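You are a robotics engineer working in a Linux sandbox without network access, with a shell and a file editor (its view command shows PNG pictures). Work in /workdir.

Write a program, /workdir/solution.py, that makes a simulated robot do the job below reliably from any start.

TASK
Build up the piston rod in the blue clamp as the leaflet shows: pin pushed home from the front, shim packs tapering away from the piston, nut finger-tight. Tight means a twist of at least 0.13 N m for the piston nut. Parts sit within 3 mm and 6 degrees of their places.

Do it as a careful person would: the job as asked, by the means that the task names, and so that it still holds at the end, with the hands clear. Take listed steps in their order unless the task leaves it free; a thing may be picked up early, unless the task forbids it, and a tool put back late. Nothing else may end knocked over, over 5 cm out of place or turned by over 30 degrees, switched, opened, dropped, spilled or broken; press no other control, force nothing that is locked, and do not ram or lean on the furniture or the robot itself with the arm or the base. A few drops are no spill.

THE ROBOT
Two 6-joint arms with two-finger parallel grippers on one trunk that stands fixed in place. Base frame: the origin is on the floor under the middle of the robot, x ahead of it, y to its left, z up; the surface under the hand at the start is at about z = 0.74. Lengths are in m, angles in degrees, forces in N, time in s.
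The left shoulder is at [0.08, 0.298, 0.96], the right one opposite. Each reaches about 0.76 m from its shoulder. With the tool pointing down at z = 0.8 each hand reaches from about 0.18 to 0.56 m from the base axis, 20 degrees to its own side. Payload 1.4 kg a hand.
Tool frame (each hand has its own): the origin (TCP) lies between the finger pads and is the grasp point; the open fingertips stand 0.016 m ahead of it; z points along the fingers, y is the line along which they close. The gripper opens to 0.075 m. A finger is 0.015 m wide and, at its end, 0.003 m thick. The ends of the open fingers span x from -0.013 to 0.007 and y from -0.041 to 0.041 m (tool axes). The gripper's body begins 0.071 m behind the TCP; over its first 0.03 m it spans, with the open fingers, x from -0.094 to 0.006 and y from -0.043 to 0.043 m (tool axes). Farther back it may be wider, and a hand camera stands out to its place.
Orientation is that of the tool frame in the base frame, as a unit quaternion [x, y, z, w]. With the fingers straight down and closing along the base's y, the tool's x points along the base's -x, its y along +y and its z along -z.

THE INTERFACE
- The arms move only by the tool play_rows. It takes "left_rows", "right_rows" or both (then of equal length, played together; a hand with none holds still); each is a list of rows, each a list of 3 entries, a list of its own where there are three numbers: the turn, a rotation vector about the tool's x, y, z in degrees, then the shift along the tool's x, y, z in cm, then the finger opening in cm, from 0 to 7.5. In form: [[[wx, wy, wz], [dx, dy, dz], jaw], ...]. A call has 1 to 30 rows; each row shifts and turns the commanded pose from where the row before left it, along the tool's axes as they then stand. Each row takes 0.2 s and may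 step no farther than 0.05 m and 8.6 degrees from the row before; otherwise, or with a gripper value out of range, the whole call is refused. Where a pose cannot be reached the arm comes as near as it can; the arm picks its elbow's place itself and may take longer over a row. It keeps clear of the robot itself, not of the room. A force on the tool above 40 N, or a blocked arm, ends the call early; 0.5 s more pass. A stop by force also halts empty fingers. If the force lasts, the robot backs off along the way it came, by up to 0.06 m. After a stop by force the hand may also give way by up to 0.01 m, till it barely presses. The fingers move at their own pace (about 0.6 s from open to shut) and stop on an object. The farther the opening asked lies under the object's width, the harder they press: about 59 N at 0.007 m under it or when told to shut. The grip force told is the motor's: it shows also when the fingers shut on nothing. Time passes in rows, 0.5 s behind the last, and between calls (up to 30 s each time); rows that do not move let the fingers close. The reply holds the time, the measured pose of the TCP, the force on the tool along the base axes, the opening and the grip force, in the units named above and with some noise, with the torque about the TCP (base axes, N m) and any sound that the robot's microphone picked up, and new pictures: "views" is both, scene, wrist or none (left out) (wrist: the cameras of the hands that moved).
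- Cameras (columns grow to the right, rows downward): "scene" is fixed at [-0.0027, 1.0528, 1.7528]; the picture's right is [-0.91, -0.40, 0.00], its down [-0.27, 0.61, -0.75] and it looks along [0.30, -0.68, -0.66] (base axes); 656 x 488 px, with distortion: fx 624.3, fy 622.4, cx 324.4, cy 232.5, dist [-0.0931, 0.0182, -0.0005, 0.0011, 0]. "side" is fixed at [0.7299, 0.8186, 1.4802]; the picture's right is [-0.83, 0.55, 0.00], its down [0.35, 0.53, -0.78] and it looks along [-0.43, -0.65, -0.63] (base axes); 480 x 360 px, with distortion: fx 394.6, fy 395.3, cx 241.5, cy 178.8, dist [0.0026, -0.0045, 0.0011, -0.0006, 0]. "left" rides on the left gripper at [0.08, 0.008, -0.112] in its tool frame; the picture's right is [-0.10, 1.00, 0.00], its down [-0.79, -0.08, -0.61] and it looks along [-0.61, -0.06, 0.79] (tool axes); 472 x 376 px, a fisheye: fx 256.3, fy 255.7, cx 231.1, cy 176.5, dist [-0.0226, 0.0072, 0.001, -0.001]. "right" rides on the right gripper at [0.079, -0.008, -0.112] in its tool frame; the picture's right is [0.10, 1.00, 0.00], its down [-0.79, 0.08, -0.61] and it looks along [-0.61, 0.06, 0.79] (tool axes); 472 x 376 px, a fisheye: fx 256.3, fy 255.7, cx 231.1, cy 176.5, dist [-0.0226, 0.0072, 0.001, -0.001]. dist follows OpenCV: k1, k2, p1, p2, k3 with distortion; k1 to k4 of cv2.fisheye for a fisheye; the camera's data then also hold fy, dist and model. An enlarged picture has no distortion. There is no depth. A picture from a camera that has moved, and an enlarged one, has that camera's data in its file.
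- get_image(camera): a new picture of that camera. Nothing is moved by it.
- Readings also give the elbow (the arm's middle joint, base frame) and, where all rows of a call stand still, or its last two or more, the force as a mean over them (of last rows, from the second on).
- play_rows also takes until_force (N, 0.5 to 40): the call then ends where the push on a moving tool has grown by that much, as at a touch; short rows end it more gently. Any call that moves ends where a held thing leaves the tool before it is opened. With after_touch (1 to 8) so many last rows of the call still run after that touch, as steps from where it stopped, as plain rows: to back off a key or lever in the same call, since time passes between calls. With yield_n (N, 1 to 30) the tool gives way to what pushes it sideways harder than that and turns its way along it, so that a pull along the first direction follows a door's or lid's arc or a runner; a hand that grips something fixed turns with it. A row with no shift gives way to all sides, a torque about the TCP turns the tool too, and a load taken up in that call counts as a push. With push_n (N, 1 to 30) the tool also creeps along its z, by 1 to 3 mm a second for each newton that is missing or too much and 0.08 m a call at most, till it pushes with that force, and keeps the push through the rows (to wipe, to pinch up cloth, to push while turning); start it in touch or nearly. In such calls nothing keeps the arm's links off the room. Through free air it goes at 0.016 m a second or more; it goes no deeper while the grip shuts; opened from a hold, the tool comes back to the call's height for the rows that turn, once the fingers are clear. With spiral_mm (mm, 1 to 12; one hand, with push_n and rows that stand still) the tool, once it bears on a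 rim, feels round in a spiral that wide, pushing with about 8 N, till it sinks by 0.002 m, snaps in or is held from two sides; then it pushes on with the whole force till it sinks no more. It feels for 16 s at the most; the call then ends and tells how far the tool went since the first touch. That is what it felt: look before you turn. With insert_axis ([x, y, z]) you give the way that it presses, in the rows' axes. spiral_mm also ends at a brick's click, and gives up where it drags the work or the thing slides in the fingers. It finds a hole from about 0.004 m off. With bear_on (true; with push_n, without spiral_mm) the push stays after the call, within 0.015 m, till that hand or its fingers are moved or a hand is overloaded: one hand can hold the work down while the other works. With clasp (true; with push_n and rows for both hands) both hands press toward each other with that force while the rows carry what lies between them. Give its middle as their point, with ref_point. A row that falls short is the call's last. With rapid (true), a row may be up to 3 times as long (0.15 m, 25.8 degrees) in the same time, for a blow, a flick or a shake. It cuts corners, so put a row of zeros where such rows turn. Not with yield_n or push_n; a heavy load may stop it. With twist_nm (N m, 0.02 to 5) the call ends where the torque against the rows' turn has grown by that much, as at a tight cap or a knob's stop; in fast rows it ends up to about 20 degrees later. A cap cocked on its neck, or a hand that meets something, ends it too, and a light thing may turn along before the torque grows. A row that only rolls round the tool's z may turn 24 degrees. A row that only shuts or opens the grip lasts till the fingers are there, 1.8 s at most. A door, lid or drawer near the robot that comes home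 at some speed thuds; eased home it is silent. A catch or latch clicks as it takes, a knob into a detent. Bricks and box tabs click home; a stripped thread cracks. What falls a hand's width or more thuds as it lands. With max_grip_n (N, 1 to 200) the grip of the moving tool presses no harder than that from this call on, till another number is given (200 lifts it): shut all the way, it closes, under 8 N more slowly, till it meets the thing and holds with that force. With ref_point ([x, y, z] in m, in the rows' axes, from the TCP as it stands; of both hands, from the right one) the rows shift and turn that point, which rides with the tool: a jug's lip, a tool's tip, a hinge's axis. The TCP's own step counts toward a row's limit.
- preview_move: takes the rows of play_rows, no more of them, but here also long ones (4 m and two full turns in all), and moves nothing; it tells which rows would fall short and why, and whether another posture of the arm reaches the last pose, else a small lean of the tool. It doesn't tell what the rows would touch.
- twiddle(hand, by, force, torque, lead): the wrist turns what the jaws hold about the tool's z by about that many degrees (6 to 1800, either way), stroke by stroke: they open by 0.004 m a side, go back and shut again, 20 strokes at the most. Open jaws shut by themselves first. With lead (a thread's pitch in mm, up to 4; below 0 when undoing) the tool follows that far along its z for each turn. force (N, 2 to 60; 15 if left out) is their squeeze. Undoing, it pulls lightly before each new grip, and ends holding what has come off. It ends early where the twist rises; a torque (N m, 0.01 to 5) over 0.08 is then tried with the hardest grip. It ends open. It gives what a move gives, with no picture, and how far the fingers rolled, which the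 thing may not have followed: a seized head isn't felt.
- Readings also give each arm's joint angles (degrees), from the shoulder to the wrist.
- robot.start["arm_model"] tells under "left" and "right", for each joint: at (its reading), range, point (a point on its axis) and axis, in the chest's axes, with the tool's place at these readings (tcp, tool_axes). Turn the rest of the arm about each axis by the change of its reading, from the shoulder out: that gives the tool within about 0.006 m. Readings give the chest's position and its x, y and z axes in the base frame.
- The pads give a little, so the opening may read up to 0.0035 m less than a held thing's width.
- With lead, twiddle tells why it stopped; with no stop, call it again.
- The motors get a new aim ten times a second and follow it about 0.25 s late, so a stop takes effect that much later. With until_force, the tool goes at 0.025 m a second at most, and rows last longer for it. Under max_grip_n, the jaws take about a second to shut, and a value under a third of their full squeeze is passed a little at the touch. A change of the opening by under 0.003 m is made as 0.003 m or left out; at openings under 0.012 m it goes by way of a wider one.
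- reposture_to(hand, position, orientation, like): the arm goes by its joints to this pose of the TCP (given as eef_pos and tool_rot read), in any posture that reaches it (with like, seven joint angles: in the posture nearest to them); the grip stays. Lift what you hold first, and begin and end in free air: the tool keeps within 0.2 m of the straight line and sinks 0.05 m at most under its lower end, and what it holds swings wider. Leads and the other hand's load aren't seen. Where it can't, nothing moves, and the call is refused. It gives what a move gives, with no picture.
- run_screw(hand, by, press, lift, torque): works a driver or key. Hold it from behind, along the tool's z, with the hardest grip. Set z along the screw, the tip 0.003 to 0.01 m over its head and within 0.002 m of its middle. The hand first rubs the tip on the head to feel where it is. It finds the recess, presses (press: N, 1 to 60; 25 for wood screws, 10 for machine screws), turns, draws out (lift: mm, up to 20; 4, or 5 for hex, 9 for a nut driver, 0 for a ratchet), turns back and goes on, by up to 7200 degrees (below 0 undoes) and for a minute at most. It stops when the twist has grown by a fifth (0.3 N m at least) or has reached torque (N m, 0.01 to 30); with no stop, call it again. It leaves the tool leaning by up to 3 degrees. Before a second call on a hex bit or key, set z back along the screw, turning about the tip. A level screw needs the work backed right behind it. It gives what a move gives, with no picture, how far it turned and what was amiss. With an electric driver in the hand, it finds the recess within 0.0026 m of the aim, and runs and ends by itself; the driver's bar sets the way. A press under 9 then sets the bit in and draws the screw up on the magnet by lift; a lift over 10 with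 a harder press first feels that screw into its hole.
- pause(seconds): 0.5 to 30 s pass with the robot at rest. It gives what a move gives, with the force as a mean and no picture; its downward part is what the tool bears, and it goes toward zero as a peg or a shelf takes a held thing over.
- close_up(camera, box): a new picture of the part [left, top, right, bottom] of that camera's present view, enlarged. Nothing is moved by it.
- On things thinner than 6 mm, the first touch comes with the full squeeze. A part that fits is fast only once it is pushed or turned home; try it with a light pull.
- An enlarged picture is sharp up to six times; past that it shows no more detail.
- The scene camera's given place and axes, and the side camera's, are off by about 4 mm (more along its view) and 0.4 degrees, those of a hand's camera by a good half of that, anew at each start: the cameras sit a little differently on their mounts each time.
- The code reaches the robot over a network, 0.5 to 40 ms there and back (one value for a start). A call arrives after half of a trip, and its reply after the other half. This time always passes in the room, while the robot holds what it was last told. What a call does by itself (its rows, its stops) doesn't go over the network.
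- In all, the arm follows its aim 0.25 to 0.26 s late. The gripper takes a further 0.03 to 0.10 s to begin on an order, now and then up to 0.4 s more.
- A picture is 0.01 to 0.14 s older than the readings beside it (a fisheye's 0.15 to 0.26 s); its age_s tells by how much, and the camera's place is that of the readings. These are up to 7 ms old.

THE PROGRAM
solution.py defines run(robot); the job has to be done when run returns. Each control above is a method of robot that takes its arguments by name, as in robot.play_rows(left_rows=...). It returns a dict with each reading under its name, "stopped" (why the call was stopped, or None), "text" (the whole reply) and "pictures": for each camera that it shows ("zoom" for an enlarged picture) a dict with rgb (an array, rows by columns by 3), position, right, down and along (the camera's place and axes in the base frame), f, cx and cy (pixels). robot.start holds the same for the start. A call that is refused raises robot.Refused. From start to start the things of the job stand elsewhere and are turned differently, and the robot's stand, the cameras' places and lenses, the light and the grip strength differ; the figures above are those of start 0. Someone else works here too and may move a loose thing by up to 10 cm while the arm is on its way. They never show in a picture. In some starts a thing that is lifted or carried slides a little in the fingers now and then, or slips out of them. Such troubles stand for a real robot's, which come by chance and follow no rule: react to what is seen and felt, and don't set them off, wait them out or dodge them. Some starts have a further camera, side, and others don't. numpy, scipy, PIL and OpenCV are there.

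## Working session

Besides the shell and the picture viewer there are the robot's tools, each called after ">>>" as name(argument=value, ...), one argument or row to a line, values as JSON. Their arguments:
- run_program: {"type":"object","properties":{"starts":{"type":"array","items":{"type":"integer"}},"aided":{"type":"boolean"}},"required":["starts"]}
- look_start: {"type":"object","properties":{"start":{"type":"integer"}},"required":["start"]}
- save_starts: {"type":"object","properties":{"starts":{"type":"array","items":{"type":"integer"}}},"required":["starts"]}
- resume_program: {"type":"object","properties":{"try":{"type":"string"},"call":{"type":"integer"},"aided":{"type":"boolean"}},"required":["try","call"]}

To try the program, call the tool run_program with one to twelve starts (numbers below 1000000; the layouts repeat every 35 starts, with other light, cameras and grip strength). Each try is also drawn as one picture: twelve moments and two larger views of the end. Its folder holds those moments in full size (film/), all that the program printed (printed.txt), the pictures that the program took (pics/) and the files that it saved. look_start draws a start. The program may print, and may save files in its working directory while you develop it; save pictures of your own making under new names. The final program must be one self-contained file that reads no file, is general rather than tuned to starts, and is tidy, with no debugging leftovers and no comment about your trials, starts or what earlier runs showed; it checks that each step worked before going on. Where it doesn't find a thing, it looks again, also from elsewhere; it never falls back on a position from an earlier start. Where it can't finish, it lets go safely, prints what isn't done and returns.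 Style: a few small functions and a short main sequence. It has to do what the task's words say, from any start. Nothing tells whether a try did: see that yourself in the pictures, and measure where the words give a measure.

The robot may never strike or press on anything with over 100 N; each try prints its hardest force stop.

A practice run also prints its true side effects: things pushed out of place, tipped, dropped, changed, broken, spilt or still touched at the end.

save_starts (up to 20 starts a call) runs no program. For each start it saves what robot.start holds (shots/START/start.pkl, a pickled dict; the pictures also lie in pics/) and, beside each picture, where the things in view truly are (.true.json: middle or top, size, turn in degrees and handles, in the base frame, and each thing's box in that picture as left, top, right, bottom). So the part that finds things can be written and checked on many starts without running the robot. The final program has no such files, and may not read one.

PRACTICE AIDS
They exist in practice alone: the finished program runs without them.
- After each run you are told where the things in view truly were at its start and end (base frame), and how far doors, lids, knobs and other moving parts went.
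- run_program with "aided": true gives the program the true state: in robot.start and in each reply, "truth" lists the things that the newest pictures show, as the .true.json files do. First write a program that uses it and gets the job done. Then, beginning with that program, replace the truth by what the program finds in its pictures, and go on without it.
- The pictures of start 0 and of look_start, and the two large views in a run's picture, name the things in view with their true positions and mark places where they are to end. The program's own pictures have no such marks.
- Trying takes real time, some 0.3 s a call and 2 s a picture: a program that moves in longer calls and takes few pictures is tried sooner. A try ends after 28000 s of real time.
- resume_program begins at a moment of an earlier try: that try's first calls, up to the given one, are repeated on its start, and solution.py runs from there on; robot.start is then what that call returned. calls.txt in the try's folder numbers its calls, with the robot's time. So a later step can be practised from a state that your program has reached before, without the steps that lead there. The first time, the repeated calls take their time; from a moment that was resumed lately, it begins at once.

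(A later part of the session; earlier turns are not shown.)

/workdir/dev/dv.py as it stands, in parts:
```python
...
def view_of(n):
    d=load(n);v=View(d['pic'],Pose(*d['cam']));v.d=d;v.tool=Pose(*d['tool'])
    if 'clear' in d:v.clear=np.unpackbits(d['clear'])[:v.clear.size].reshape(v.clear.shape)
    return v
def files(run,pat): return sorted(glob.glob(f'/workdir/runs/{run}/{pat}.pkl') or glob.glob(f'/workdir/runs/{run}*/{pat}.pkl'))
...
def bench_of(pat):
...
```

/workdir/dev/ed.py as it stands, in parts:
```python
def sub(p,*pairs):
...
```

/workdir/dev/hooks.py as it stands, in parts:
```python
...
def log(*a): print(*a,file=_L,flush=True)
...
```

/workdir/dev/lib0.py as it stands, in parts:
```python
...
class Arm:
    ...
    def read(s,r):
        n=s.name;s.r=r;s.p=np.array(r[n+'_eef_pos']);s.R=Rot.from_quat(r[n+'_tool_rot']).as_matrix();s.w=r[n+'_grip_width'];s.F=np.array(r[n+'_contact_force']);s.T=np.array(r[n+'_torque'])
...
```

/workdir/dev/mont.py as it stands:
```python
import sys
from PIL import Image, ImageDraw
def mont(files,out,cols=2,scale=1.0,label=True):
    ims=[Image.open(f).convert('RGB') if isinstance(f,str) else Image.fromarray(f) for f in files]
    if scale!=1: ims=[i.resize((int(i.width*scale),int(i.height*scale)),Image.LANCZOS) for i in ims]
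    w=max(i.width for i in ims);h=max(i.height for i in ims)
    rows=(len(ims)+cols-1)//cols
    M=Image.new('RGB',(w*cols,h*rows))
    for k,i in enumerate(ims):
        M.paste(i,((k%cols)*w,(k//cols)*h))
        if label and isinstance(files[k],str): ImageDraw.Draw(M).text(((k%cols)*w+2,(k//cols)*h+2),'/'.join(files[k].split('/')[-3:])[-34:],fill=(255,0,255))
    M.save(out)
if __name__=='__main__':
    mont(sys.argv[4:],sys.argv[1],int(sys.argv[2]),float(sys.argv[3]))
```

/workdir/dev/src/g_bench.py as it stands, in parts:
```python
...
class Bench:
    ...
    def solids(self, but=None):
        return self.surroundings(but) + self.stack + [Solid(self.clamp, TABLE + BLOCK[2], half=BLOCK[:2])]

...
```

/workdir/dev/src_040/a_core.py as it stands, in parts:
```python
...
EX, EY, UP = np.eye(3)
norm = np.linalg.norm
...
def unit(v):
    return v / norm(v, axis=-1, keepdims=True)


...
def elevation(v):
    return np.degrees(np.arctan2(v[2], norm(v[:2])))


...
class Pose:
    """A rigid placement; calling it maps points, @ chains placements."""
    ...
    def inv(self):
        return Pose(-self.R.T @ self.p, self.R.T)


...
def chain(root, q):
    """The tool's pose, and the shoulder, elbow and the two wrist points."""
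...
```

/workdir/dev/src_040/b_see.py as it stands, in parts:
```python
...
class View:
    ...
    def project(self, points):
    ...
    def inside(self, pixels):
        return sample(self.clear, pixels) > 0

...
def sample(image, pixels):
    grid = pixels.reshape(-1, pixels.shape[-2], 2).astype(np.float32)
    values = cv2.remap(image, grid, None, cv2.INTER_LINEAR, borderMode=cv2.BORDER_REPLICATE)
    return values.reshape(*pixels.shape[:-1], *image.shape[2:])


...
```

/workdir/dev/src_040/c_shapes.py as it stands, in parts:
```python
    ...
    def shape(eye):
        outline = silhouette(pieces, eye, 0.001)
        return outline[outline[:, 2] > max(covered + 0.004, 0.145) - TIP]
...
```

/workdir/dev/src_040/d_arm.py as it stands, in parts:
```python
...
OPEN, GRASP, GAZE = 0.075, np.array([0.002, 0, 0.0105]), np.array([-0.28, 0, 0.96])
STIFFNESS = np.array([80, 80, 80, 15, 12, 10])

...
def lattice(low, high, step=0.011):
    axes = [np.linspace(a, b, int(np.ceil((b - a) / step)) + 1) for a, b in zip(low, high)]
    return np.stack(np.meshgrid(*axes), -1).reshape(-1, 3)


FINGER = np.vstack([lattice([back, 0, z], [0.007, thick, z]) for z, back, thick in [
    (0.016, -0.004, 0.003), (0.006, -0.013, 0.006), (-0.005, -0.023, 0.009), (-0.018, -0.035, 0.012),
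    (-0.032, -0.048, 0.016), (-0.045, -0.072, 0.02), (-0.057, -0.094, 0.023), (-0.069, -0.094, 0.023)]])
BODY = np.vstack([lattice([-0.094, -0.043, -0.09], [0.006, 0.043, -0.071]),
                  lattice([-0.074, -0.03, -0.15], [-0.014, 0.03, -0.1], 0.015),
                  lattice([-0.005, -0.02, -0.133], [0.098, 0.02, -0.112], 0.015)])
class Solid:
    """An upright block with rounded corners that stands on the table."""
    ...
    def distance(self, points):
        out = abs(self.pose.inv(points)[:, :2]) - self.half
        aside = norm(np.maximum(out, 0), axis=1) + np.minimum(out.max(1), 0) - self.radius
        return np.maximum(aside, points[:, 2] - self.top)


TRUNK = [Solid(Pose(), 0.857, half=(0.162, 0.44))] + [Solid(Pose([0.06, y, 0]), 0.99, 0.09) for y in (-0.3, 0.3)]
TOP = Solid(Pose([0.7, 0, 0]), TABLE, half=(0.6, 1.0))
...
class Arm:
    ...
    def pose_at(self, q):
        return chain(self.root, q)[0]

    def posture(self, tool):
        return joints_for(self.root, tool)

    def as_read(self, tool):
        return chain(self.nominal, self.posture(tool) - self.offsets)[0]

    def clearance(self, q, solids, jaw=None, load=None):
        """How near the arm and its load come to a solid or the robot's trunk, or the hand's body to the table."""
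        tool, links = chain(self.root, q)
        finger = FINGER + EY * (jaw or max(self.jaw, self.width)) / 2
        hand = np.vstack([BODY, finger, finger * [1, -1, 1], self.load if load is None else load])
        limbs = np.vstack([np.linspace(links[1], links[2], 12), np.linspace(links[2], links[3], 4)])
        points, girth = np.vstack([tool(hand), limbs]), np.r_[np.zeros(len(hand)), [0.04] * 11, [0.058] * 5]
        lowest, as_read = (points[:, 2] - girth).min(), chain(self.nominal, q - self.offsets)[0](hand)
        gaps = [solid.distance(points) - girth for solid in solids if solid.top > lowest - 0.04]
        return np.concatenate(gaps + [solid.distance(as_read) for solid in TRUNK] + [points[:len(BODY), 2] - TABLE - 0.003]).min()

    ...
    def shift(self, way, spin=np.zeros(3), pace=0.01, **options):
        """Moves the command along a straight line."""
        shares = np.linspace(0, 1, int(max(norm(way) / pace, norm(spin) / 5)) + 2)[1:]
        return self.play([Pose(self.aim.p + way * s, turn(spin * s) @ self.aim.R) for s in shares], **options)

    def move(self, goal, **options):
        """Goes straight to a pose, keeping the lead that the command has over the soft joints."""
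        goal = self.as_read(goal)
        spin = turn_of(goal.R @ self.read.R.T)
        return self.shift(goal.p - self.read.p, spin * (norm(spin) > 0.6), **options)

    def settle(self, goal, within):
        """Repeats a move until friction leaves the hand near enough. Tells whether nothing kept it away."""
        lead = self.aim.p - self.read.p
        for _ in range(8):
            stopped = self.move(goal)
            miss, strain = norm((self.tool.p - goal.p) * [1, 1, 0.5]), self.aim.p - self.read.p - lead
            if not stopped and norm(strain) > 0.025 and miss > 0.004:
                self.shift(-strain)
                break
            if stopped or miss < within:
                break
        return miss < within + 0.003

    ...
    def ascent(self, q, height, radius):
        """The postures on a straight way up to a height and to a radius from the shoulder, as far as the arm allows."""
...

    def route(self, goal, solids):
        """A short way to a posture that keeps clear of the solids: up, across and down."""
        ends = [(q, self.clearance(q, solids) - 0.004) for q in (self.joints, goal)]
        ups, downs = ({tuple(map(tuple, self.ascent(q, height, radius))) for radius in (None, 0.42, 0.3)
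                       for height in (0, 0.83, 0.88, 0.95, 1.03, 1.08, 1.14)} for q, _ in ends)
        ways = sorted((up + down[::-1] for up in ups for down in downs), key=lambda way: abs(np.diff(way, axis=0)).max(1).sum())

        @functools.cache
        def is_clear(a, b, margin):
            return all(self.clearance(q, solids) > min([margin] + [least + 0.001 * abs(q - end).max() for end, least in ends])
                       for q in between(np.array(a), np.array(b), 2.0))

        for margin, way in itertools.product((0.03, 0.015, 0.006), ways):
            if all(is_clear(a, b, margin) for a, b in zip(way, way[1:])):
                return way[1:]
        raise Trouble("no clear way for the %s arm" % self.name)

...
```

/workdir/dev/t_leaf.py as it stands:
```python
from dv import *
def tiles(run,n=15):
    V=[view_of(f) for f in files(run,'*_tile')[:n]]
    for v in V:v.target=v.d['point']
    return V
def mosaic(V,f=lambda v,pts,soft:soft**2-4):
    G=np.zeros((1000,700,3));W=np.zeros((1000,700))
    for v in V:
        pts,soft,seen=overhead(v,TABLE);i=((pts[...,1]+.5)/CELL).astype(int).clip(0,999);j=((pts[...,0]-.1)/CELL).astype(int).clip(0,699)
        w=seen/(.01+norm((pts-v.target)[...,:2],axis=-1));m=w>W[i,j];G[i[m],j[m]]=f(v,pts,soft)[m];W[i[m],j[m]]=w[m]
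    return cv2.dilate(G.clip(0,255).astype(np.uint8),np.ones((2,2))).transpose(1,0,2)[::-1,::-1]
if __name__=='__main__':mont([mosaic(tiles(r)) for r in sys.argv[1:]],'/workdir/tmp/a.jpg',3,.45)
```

View /workdir/tmp/a.jpg

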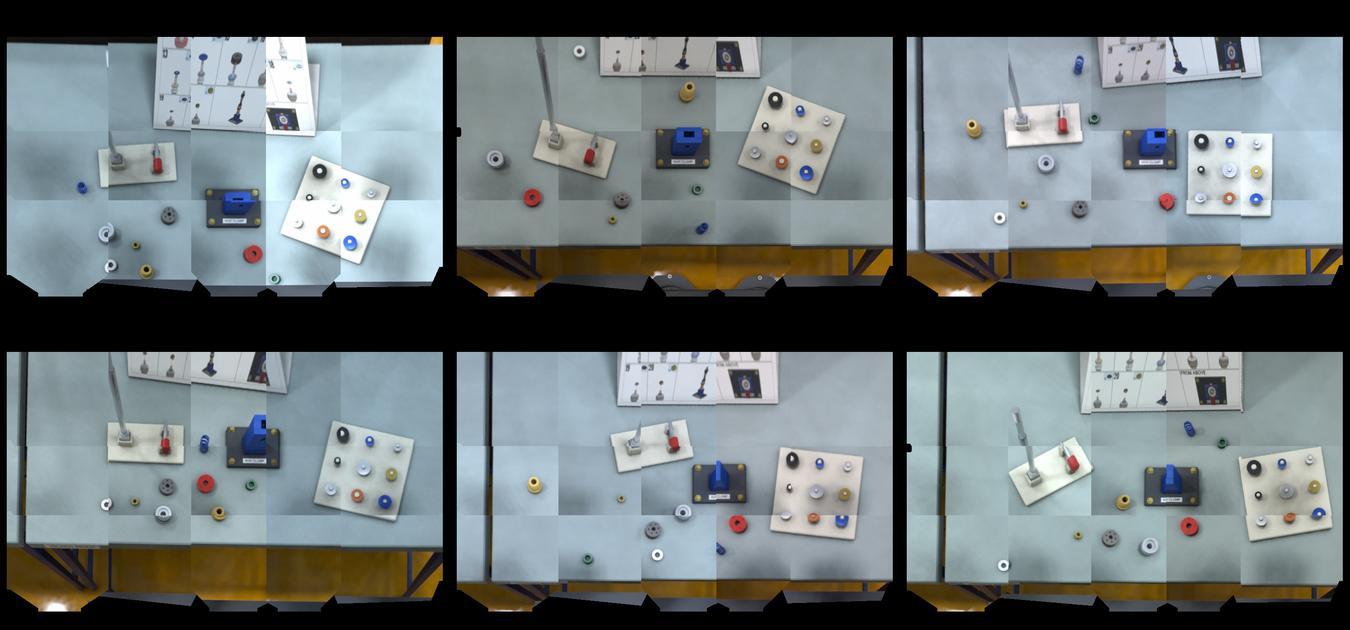

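```bash
cd /workdir/dev; cat > t_leaf2.py <<'E'
from t_leaf import *
import re,os
def leaflet(views, clamp, dbg=None):
    step=0.003
    grid = lattice([0.1, -0.45, 0], [0.48, 0.45, 0], step)
    grid = grid.reshape(-1, len(np.unique(grid[:, 0])), 3) + clamp.p
    votes, counts = np.zeros((2, *grid.shape[:2]), np.float32)
    for v in views:
        px=v.project(grid);seen=v.inside(px)&(v.pose.inv(grid)[...,2]>.05)
        lg=np.log(v.rgb+10.0).astype(np.float32)
        warm=cv2.GaussianBlur(lg[...,0]-lg[...,1],(0,0),2)
        votes+=seen*sample(warm,px);counts+=seen
    return votes/np.maximum(counts,1),counts
ims=[]
for r in sys.argv[1:]:
    b=bench_of(r+'/state_rod.pk');V=tiles(r)
    m,c=leaflet(V,b.clamp);med=np.median(m[c>0]);print(r,med)
    ims.append(np.dstack([np.clip((m-med)*1200+100,0,255)*(c>0)]*3).astype(np.uint8).transpose(1,0,2)[::-1,::-1])
mont(ims,'/workdir/tmp/a.jpg',4,1.1)
E
python3 t_leaf2.py 041_start{45,46,47,48,49,50,51,52,53,54,55,72} >/dev/null
```

```text
(no output)
```

View /workdir/tmp/a.jpg

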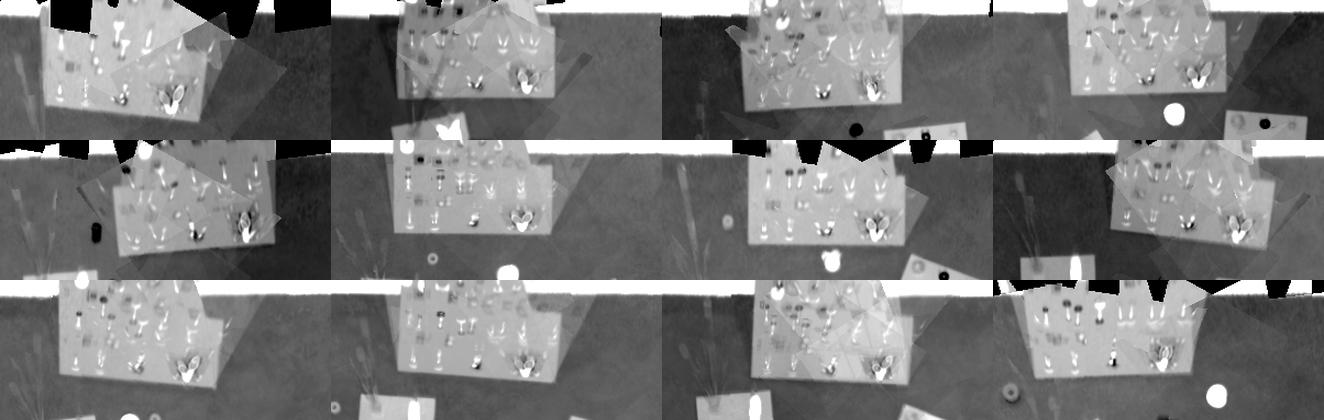

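```bash
cd /workdir; for f in runs/04[01]_*/log.txt; do grep -q "^ drag " $f && { echo "# $f"; grep -A4 -E "^ drag " $f | grep -v -E '^--' | sed -E 's/ +/ /g; s/\[ /[/g' | cut -c1-125 | head -24; }; done
```

```text
# runs/040_start14/log.txt
 drag left [-11. 72. 56. 2. 4. 87.] [0.7472 0.2202 0.7833] [-0.0695 0.0082 -0. ]
 sight [-4.7 0.8 -8.2][-0.3 -0. 63.8] 0.72 col 1.8
 pressed #619 err [1. -0.3 3.2] rot [-0.2 -3.7 0.1] F [0.1 -0.3 2.2] w 0.0 43.3
 dragged #620 err [2.5 -1.2 3.3] rot [-0.1 -4. 0. ] F [1.8 -0.7 1.2] w 0.0 42.7
 plan left lean 45 45 [-12. 69. 58. 14. 24. -26.] [-29. 28. 75. 33. -0. 0.] [0.6826 0.2248 0.7532] [0.535 0.0386 0.9983]
 drag left [-0. 83. 52. -21. 4. 88.] [0.786 0.3514 0.7723] [-0.058 -0.0392 -0. ]
 sight [-6.9 4.7 3. ][-0.5 0.5 -27.6] 0.76 col 2.0
 pressed #728 err [1.1 0.1 2. ] rot [0.3 -2.3 0.1] F [1.1 0.3 1.6] w 0.0008 0.0
 dragged #729 err [-3.6 -0.4 -15.7] rot [0.5 -0.1 0. ] F [-1.4 1.9 0.6] w 0.0008 0.0
 drag left [-4. 69. 66. -5. 4. 87.] [0.7338 0.3096 0.7719] [-0.07 -0.001 -0. ]
 sight [0.1 1.4 1.7][-0.4 -0.3 -150. ] 0.0 col 2.1
TROUBLE it is no longer where it was #733 t=1109 real=1540 cpu=351
== spring 2 #733 t=1109 real=1540 cpu=351
survey #781 t=1156 real=1601 cpu=370 missing [] {}
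 drag left [-1. 81. 50. -13. 4. 88.] [0.7835 0.3458 0.7736] [-0.0699 -0.0044 -0. ]
 sight [-8.2 3.4 5.1][0.3 -0.3 -17.7] 0.87 col 1.7
 pressed #796 err [1.1 -0.4 2.3] rot [-0.1 -3.1 -0.3] F [0.4 -1.5 1.6] w 0.0 0.1
 dragged #797 err [-4.2 -0.8 -14. ] rot [-0.2 -1.1 -0.3] F [1.5 0.1 -0.4] w 0.0 0.0
TROUBLE it lies out of reach #798 t=1213 real=1664 cpu=389
 drag left [-1. 80. 52. -14. 4. 88.] [0.7802 0.349 0.7736] [-0.0698 -0.0048 -0. ]
 sight [-5.5 -7.9 2.9][-0.8 0.4 -16. ] 0.84 col 1.5
 pressed #863 err [1.6 0.2 1.5] rot [0.1 -3.1 0.3] F [0. 0.4 2.6] w 0.0 0.0
 dragged #864 err [4.9 -1.2 1.5] rot [0.3 -3.6 0.1] F [2. 0.3 1.3] w 0.0 0.0
TROUBLE it lies out of reach #865 t=1322 real=1785 cpu=428
# runs/040_start16/log.txt
 drag left [-0. 83. 50. -15. 4. 88.] [0.7716 0.351 0.7596] [-0.0698 -0.005 -0. ]
 sight [0.8 0.5 1.6][0. -0.1 0.2] 0.9 col 0.1
 pressed #362 err [0.7 -0. -2.8] rot [0.1 -3.2 0.1] F [-0.4 -0.2 1.6] w 0.0 43.6
 dragged #363 err [0. 2. -11.5] rot [0.4 -2.4 -0.2] F [1.8 -0.5 -0.6] w 0.0 44.0
 plan left lean 50 50 [4. 72. 55. 3. -0. 0.] [-24. 21. 89. 20. 0. -0.] [0.7175 0.3507 0.7592] [0.5355 0.0859 0.9945]
 drag left [-0. 82. 50. -14. 4. 88.] [0.7721 0.3533 0.7644] [-0.0698 -0.0052 -0. ]
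 sight [5. 0.6 -3.1][-1.1 0.7 0.4] 0.87 col 0.8
 pressed #459 err [1.7 -0.8 -2.4] rot [0.2 -2.6 0.3] F [3.8 -0.5 -0.5] w 0.0 36.9
 dragged #460 err [3.2 2.2 -3.6] rot [0.4 -3.4 0.1] F [1.6 0.6 0.1] w 0.0 36.2
 plan left lean 45 45 [5. 72. 51. 12. -0. 0.] [-24. 25. 80. 30. -0. 0.] [0.7071 0.3528 0.7597] [0.5362 0.0856 0.9951]
# runs/040_start2/log.txt
 drag left [-31. 78. 54. -8. 4. 87.] [0.6871 -0.0181 0.7641] [-0.0624 0.0316 -0. ]
 sight [0. -2.7 1. ][-0.3 -0.6 1.4] 0.91 col 0.6
 pressed #312 err [1.2 -0.4 -2.2] rot [-0.8 -1.2 -0.3] F [-1.2 0.3 1.4] w 0.0 42.8
 dragged #313 err [6.3 -0.8 -3.4] rot [-1.6 -3. -0.3] F [1.3 -1.8 0.7] w 0.0 42.2
 plan left lean 45 45 [-32. 70. 53. 17. 24. -26.] [-19. 15. 93. 27. 0. -0.] [0.6216 0.0124 0.7592] [0.5176 0.1406 0.9952]
# runs/041_start49/log.txt
 drag left [-11. 70. 60. -0. 4. 87.] [0.7411 0.2263 0.7834] [-0.0732 -0.0323 -0. ]
 sight [12.6 1.6 -6.4][0.2 -0.5 15.6] 0.83 col 0.5
 pressed #585 err [1.2 -0.8 0.9] rot [-0.5 -3.1 0.2] F [0.8 0.5 1. ] w 0.0 43.8
 dragged #586 err [5.1 -0.8 1.4] rot [-0.1 -3.6 0.3] F [2.2 -1.3 -0.2] w 0.0 44.0
 sight [-7.3 -3.7 -0.8][-0.5 -3.7 -62. ] 0.69 col 1.0
# runs/041_start51/log.txt
 drag left [-0. 83. 50. -15. 4. 88.] [0.7706 0.3499 0.7596] [-0.0798 -0.006 -0. ]
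 sight [0.6 3. 0.8][0.3 -0.3 2.1] 0.9 col 0.9
 pressed #693 err [0.7 0.2 -2. ] rot [-0.2 -1.7 -0.3] F [-1.7 0.6 1.3] w 0.0 34.5
 dragged #694 err [-1.4 2. -10.4] rot [-0. -0.5 -0.3] F [1. 0.2 -0.1] w 0.0 34.2
 sight [-4.4 -1.2 -17.3][3.9 0.8 -0.8] 0.09 col 2.1
 drag right [19. 81. 52. -21. 4. 88.] [0.7193 -0.0116 0.782 ] [-0.0476 -0.0643 -0. ]
 sight [-1.7 6.9 -0.9][0.1 -5.4 -0.1] 0.51 col 1.1
TROUBLE it is no longer where it was #1270 t=1670 real=2661 cpu=374
== spring collar 6 #1270 t=1670 real=2661 cpu=374
survey #1318 t=1714 real=2742 cpu=387 missing [] {}
 drag right [19. 80. 51. -13. 4. 88.] [0.715 -0.0115 0.7796] [-0.0733 -0.0321 -0. ]
 sight [-6.8 4.5 0.2][0.3 -4.9 0.3] 0.5 col 0.9
TROUBLE it is no longer where it was #1332 t=1763 real=2814 cpu=401
== spring collar 7 #1332 t=1763 real=2814 cpu=401
survey #1380 t=1808 real=2905 cpu=415 missing [] {}
 drag right [19. 81. 53. -21. 4. 88.] [0.7184 -0.011 0.783 ] [-0.0475 -0.0644 -0. ]
 sight [-0.5 6.2 -1.2][0.2 -5.6 -1.8] 0.51 col 1.1
TROUBLE it is no longer where it was #1393 t=1850 real=2966 cpu=427
== spring collar 8 #1393 t=1850 real=2966 cpu=427
survey #1441 t=1895 real=3052 cpu=440 missing [] {}
# runs/041_start55/log.txt
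 drag right [17. 68. 62. -0. 4. 87.] [0.6888 -0.0502 0.7893] [-0.0497 -0.0627 -0. ]
 sight [2.4 7.4 0.4][-3. -3.1 -0. ] 0.77 col 0.8
 pressed #1888 err [-0.2 1.4 24.1] rot [0.5 -0.8 -0.2] F [-5.3 -2.1 5.3] w 0.0 46.4
 dragged #1889 err [-7.9 -7.2 -5.1] rot [-1.8 2.2 -2. ] F [0.6 0.8 -0.2] w 0.0 46.3
 sight [8. 5.2 0. ][0.6 0.6 0.3] 0.03 col 0.7
 drag right [17. 70. 60. 0. 4. 87.] [0.6917 -0.0501 0.7861] [-0.0498 -0.0626 -0. ]
 sight [8.4 8.8 -7.2][-4.5 -0.2 -2.3] 0.76 col 1.1
 pressed #1963 err [-2. 1.2 45.3] rot [2.5 -1. 4. ] F [-4.8 0.5 3.8] w 0.0 43.0
 dragged #1964 err [2.4 -21.7 18.1] rot [-0.2 0.8 -0. ] F [0.7 0.1 -1.3] w 0.0 42.8
 sight [-4.9 -0.2 -5.4][0.4 0.5 0.4] 0.19 col 0.8
 drag left [-14. 83. 52. -22. 4. 88.] [0.7643 0.1755 0.7674] [-0.0789 0.0135 -0. ]
 !#2047 play_rows {} STOP stopped in row 19 (left hand): the arm was blocked (hand on something outside); the commanded pose 
TROUBLE the left arm met something on its way #2047 t=2478 real=4001 cpu=483
== small silver shims 4 #2047 t=2478 real=4001 cpu=483
 !#2049 play_rows {} STOP None ['left hand out of reach, approached as far as the arm can: row 2 (row 2: joint 4 at its end (
# runs/041_start72/log.txt
 drag right [19. 76. 57. -9. 4. 87.] [0.6882 -0.0156 0.7641] [-0.073 -0.0326 -0. ]
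 sight [-4. -3.7 -4.3][-0.5 -0.1 -0.1] 0.89 col 1.0
 pressed #402 err [1.6 0.9 -2.3] rot [1. -2.6 -0.1] F [-1. 0.8 1.4] w 0.0 40.9
 dragged #403 err [2.3 0.9 -3.9] rot [1.2 -2.2 -0.1] F [2. 1. 0.3] w 0.0 41.6
 sight [14.1 5. -0.6][-0.1 0. 3.4] 0.83 col 0.7
```

```bash
cd /workdir/dev; cat > t_trunk.py <<'E'
from dv import *
b=bench_of('041_start55/state_sealhead.pk');a=b.arms[0];print(a.offsets.round(1),a.root)
p=b.loose[0];print(p.name,p.pose.p)
for f in files('041_start55','0*rodseal_sight'):
    v=view_of(f);q=a.posture(v.tool);T=chain(a.nominal,q-a.offsets);finger=FINGER+EY*.022
    hand=np.vstack([BODY,finger,finger*[1,-1,1]]);d=TRUNK[0].distance(T[0](hand));k=d.argmin()
    print(f[-24:-4],q.round(),T[0].p.round(3),'gap %.3f'%d.min(),hand[k].round(3),T[0](hand[k]).round(3),'links',TRUNK[0].distance(T[1][1:]).round(3),T[1][3].round(3))
E
python3 t_trunk.py; cd ..; grep -l "meet the robot's body" runs/0{35,39,40,41}_*/log.txt; grep -c "out of reach, app" runs/041_*/log.txt | tr '\n' ' '; grep -h "out of reach, app" runs/0{39,41}_*/log.txt | sed -E 's/.*\(row [0-9]+: //; s/; short.*//; s/\([-0-9 to.]*\)//' | cut -c1-80| sort | uniq -c | sort -rn | head
```

```text
[ 0.2  0.4 -0.1 -0.4  1.7 -0.6] [0.0573 0.2972 0.9601]
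rod seal [ 0.197  -0.0359  0.74  ]
5/0578_rodseal_sight [-53.  38. 101.  54. -43. 110.] [ 0.2   -0.031  0.805] gap 0.014 [-0.048 -0.038 -0.032] [0.176 0.    0.862] links [0.312 0.167 0.121] [0.283 0.005 0.952]
5/0589_rodseal_sight [-54.  43. 101.  49. -43. 109.] [ 0.198 -0.038  0.772] gap 0.004 [-0.072 -0.042 -0.045] [ 0.166 -0.005  0.855] links [0.297 0.134 0.119] [ 0.281 -0.002  0.919]
5/0609_rodseal_sight [-54.  43. 101.  48. -44. 109.] [ 0.198 -0.039  0.771] gap 0.004 [-0.072 -0.042 -0.045] [ 0.166 -0.005  0.854] links [0.297 0.132 0.119] [ 0.281 -0.002  0.917]
5/0629_rodseal_sight [-54.  43. 101.  49. -43. 109.] [ 0.198 -0.039  0.772] gap 0.004 [-0.072 -0.042 -0.045] [ 0.166 -0.005  0.854] links [0.297 0.133 0.119] [ 0.281 -0.002  0.918]
5/0769_rodseal_sight [-53.  38. 100.  55. -43. 110.] [ 0.198 -0.034  0.807] gap 0.012 [-0.048 -0.038 -0.032] [ 0.174 -0.002  0.864] links [0.312 0.169 0.119] [0.281 0.002 0.954]
5/0781_rodseal_sight [-53.  44. 101.  49. -43. 110.] [ 0.2   -0.038  0.765] gap 0.006 [-0.072 -0.042 -0.045] [ 0.168 -0.004  0.848] links [0.293 0.131 0.121] [ 0.283 -0.002  0.912]
runs/035_start15/log.txt
runs/035_start20/log.txt
runs/041_start55/log.txt
runs/041_start45/log.txt:0 runs/041_start46/log.txt:0 runs/041_start47/log.txt:0 runs/041_start48/log.txt:0 runs/041_start49/log.txt:0 runs/041_start50/log.txt:0 runs/041_start51/log.txt:0 runs/041_start52/log.txt:0 runs/041_start53/log.txt:0 runs/041_start54/log.txt:0 runs/041_start55/log.txt:56 runs/041_start72/log.txt:0      55 the arm would meet the robot's body
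      2 the arm is stretched
      1 joint 4 at its end (1 is at the shoulder)
```

```bash
cd /workdir/dev; cat > t_52.py <<'E'
from dv import *
b=bench_of('041_start52/state_rod.pk');a=b.arms[0]
v=view_of(files('041_start52','02[45]*pin_sight')[-1]);t0=v.tool+[-.003,.003,.0025];print(a.posture(t0).round(),t0.p)
q1=np.array([-59,50,102,47,30,56.]);g=Pose(t0.p+[-.0814+.0076,-.1503+.0146,.0689-.0218],a.pose_at(q1).R);print(g.p,a.posture(g).round())
a.read=a.as_read(t0);a.jaw=0;a.width=np.array(.02)
print('ends',a.clearance(a.joints,b.stack[:1]),a.clearance(a.posture(g),b.stack[:1]))
w=a.route(a.posture(g),b.solids(b.pin)+[TOP]);w=[a.joints]+[np.array(x) for x in w]
for p,q in zip(w,w[1:]):
  for s in np.linspace(p,q,10)[1:] if abs(p-q).max()>25 else [q]:
    tool,L=chain(a.root,s);print(s.round(),tool.p.round(3),'rod %.3f'%a.clearance(s,b.stack[:1]),'w',L[2].round(3),L[3].round(3))
E
python3 t_52.py 2>&1 | tail -22
```

```text
[  4.  63.  76.  70. -22. -34.] [0.3944 0.2341 0.7608]
[0.3206 0.0984 0.8079] [-59.  43. 102.  55.  30.  56.]
ends 0.021006280027074612 0.04785544556722024
Traceback (most recent call last):
  File "/workdir/dev/t_52.py", line 7, in <module>
    w=a.route(a.posture(g),b.solids(b.pin)+[TOP]);w=[a.joints]+[np.array(x) for x in w]
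  File "<string>", line 666, in route
dv.Trouble: no clear way for the left arm
```

```bash
cd /workdir/dev; cp -r src src_041; cat ed.py; cat > e1.py <<'E'
from ed import sub
sub('d_arm.py',
("TRUNK = [Solid(Pose(), 0.857, half=(0.162, 0.44))]","TRUNK = [Solid(Pose(), 0.86, half=(0.166, 0.44))]"),
("[0.04] * 11, [0.058] * 5]","[0.04] * 11, [0.072] * 5]"),
(("        lead = self.aim.p - self.read.p\n        for _ in range(8):","        return miss < within + 0.003"),
"""        lead = self.aim.p - self.read.p
        for _ in range(8):
            stopped = self.move(goal)
            miss, strain = norm((self.tool.p - goal.p) * [1, 1, 0.5]), self.aim.p - self.read.p - lead
            if stopped or miss < within or norm(strain) > 0.025:
                break
        if not stopped and miss > within and norm(strain) > 0.016:
            self.shift(unit(strain) * 0.006 - strain)
"""),
(("    def route(self, goal, solids):","        ways = sorted("),
'''    def departures(self, q):
        """The ways from a posture up into free air; some end with the arm drawn in."""
        ways = {tuple(map(tuple, self.ascent(q, height, radius)))
                for radius in (None, 0.42, 0.3) for height in (0, 0.83, 0.88, 0.95, 1.03, 1.08, 1.14)}
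        return ways | {way + ((q[0], *DRAWN_IN),) for way in ways}

    def route(self, goal, solids):
        """A short way to a posture that keeps clear of the solids: up, across and down."""
        ends = [(q, self.clearance(q, solids) - 0.004) for q in (self.joints, goal)]
        ups, downs = (self.departures(q) for q, _ in ends)
'''),
("STIFFNESS = np.array([80, 80, 80, 15, 12, 10])","STIFFNESS, DRAWN_IN = np.array([80, 80, 80, 15, 12, 10]), (-20, 112, 58, 0, 0)"),
)
E
python3 - <<'E'
from dv import *
for q in [(0,-20,112,58,0,0),(0,-25,110,60,0,0),(0,-15,100,65,0,0)]:
    T,L=chain(np.array([.06,.3,.96]),np.array(q,float));print(T.p.round(3),-elevation(T.R[:,0]),L.round(3).tolist())
E
```

```text
def sub(p,*pairs):
    s=open('/workdir/dev/src/'+p).read()
    for a,b in pairs:
        if isinstance(a,tuple):
            i=s.index(a[0]);j=s.index(a[1],i) if a[1] else len(s);s=s[:i]+b+s[j:]
        else:
            assert s.count(a)==1,(p,a,s.count(a));s=s.replace(a,b)
    open('/workdir/dev/src/'+p,'w').write(s)
[0.319 0.3   1.029] 29.999999999999996 [[0.08, 0.3, 0.96], [-0.01, 0.3, 1.208], [0.237, 0.3, 1.26], [0.274, 0.3, 1.195]]
[0.309 0.3   1.058] 35.0 [[0.08, 0.3, 0.96], [-0.032, 0.3, 1.199], [0.207, 0.3, 1.28], [0.25, 0.3, 1.22]]
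[0.333 0.3   1.066] 29.999999999999996 [[0.08, 0.3, 0.96], [0.012, 0.3, 1.215], [0.25, 0.3, 1.296], [0.287, 0.3, 1.232]]
```

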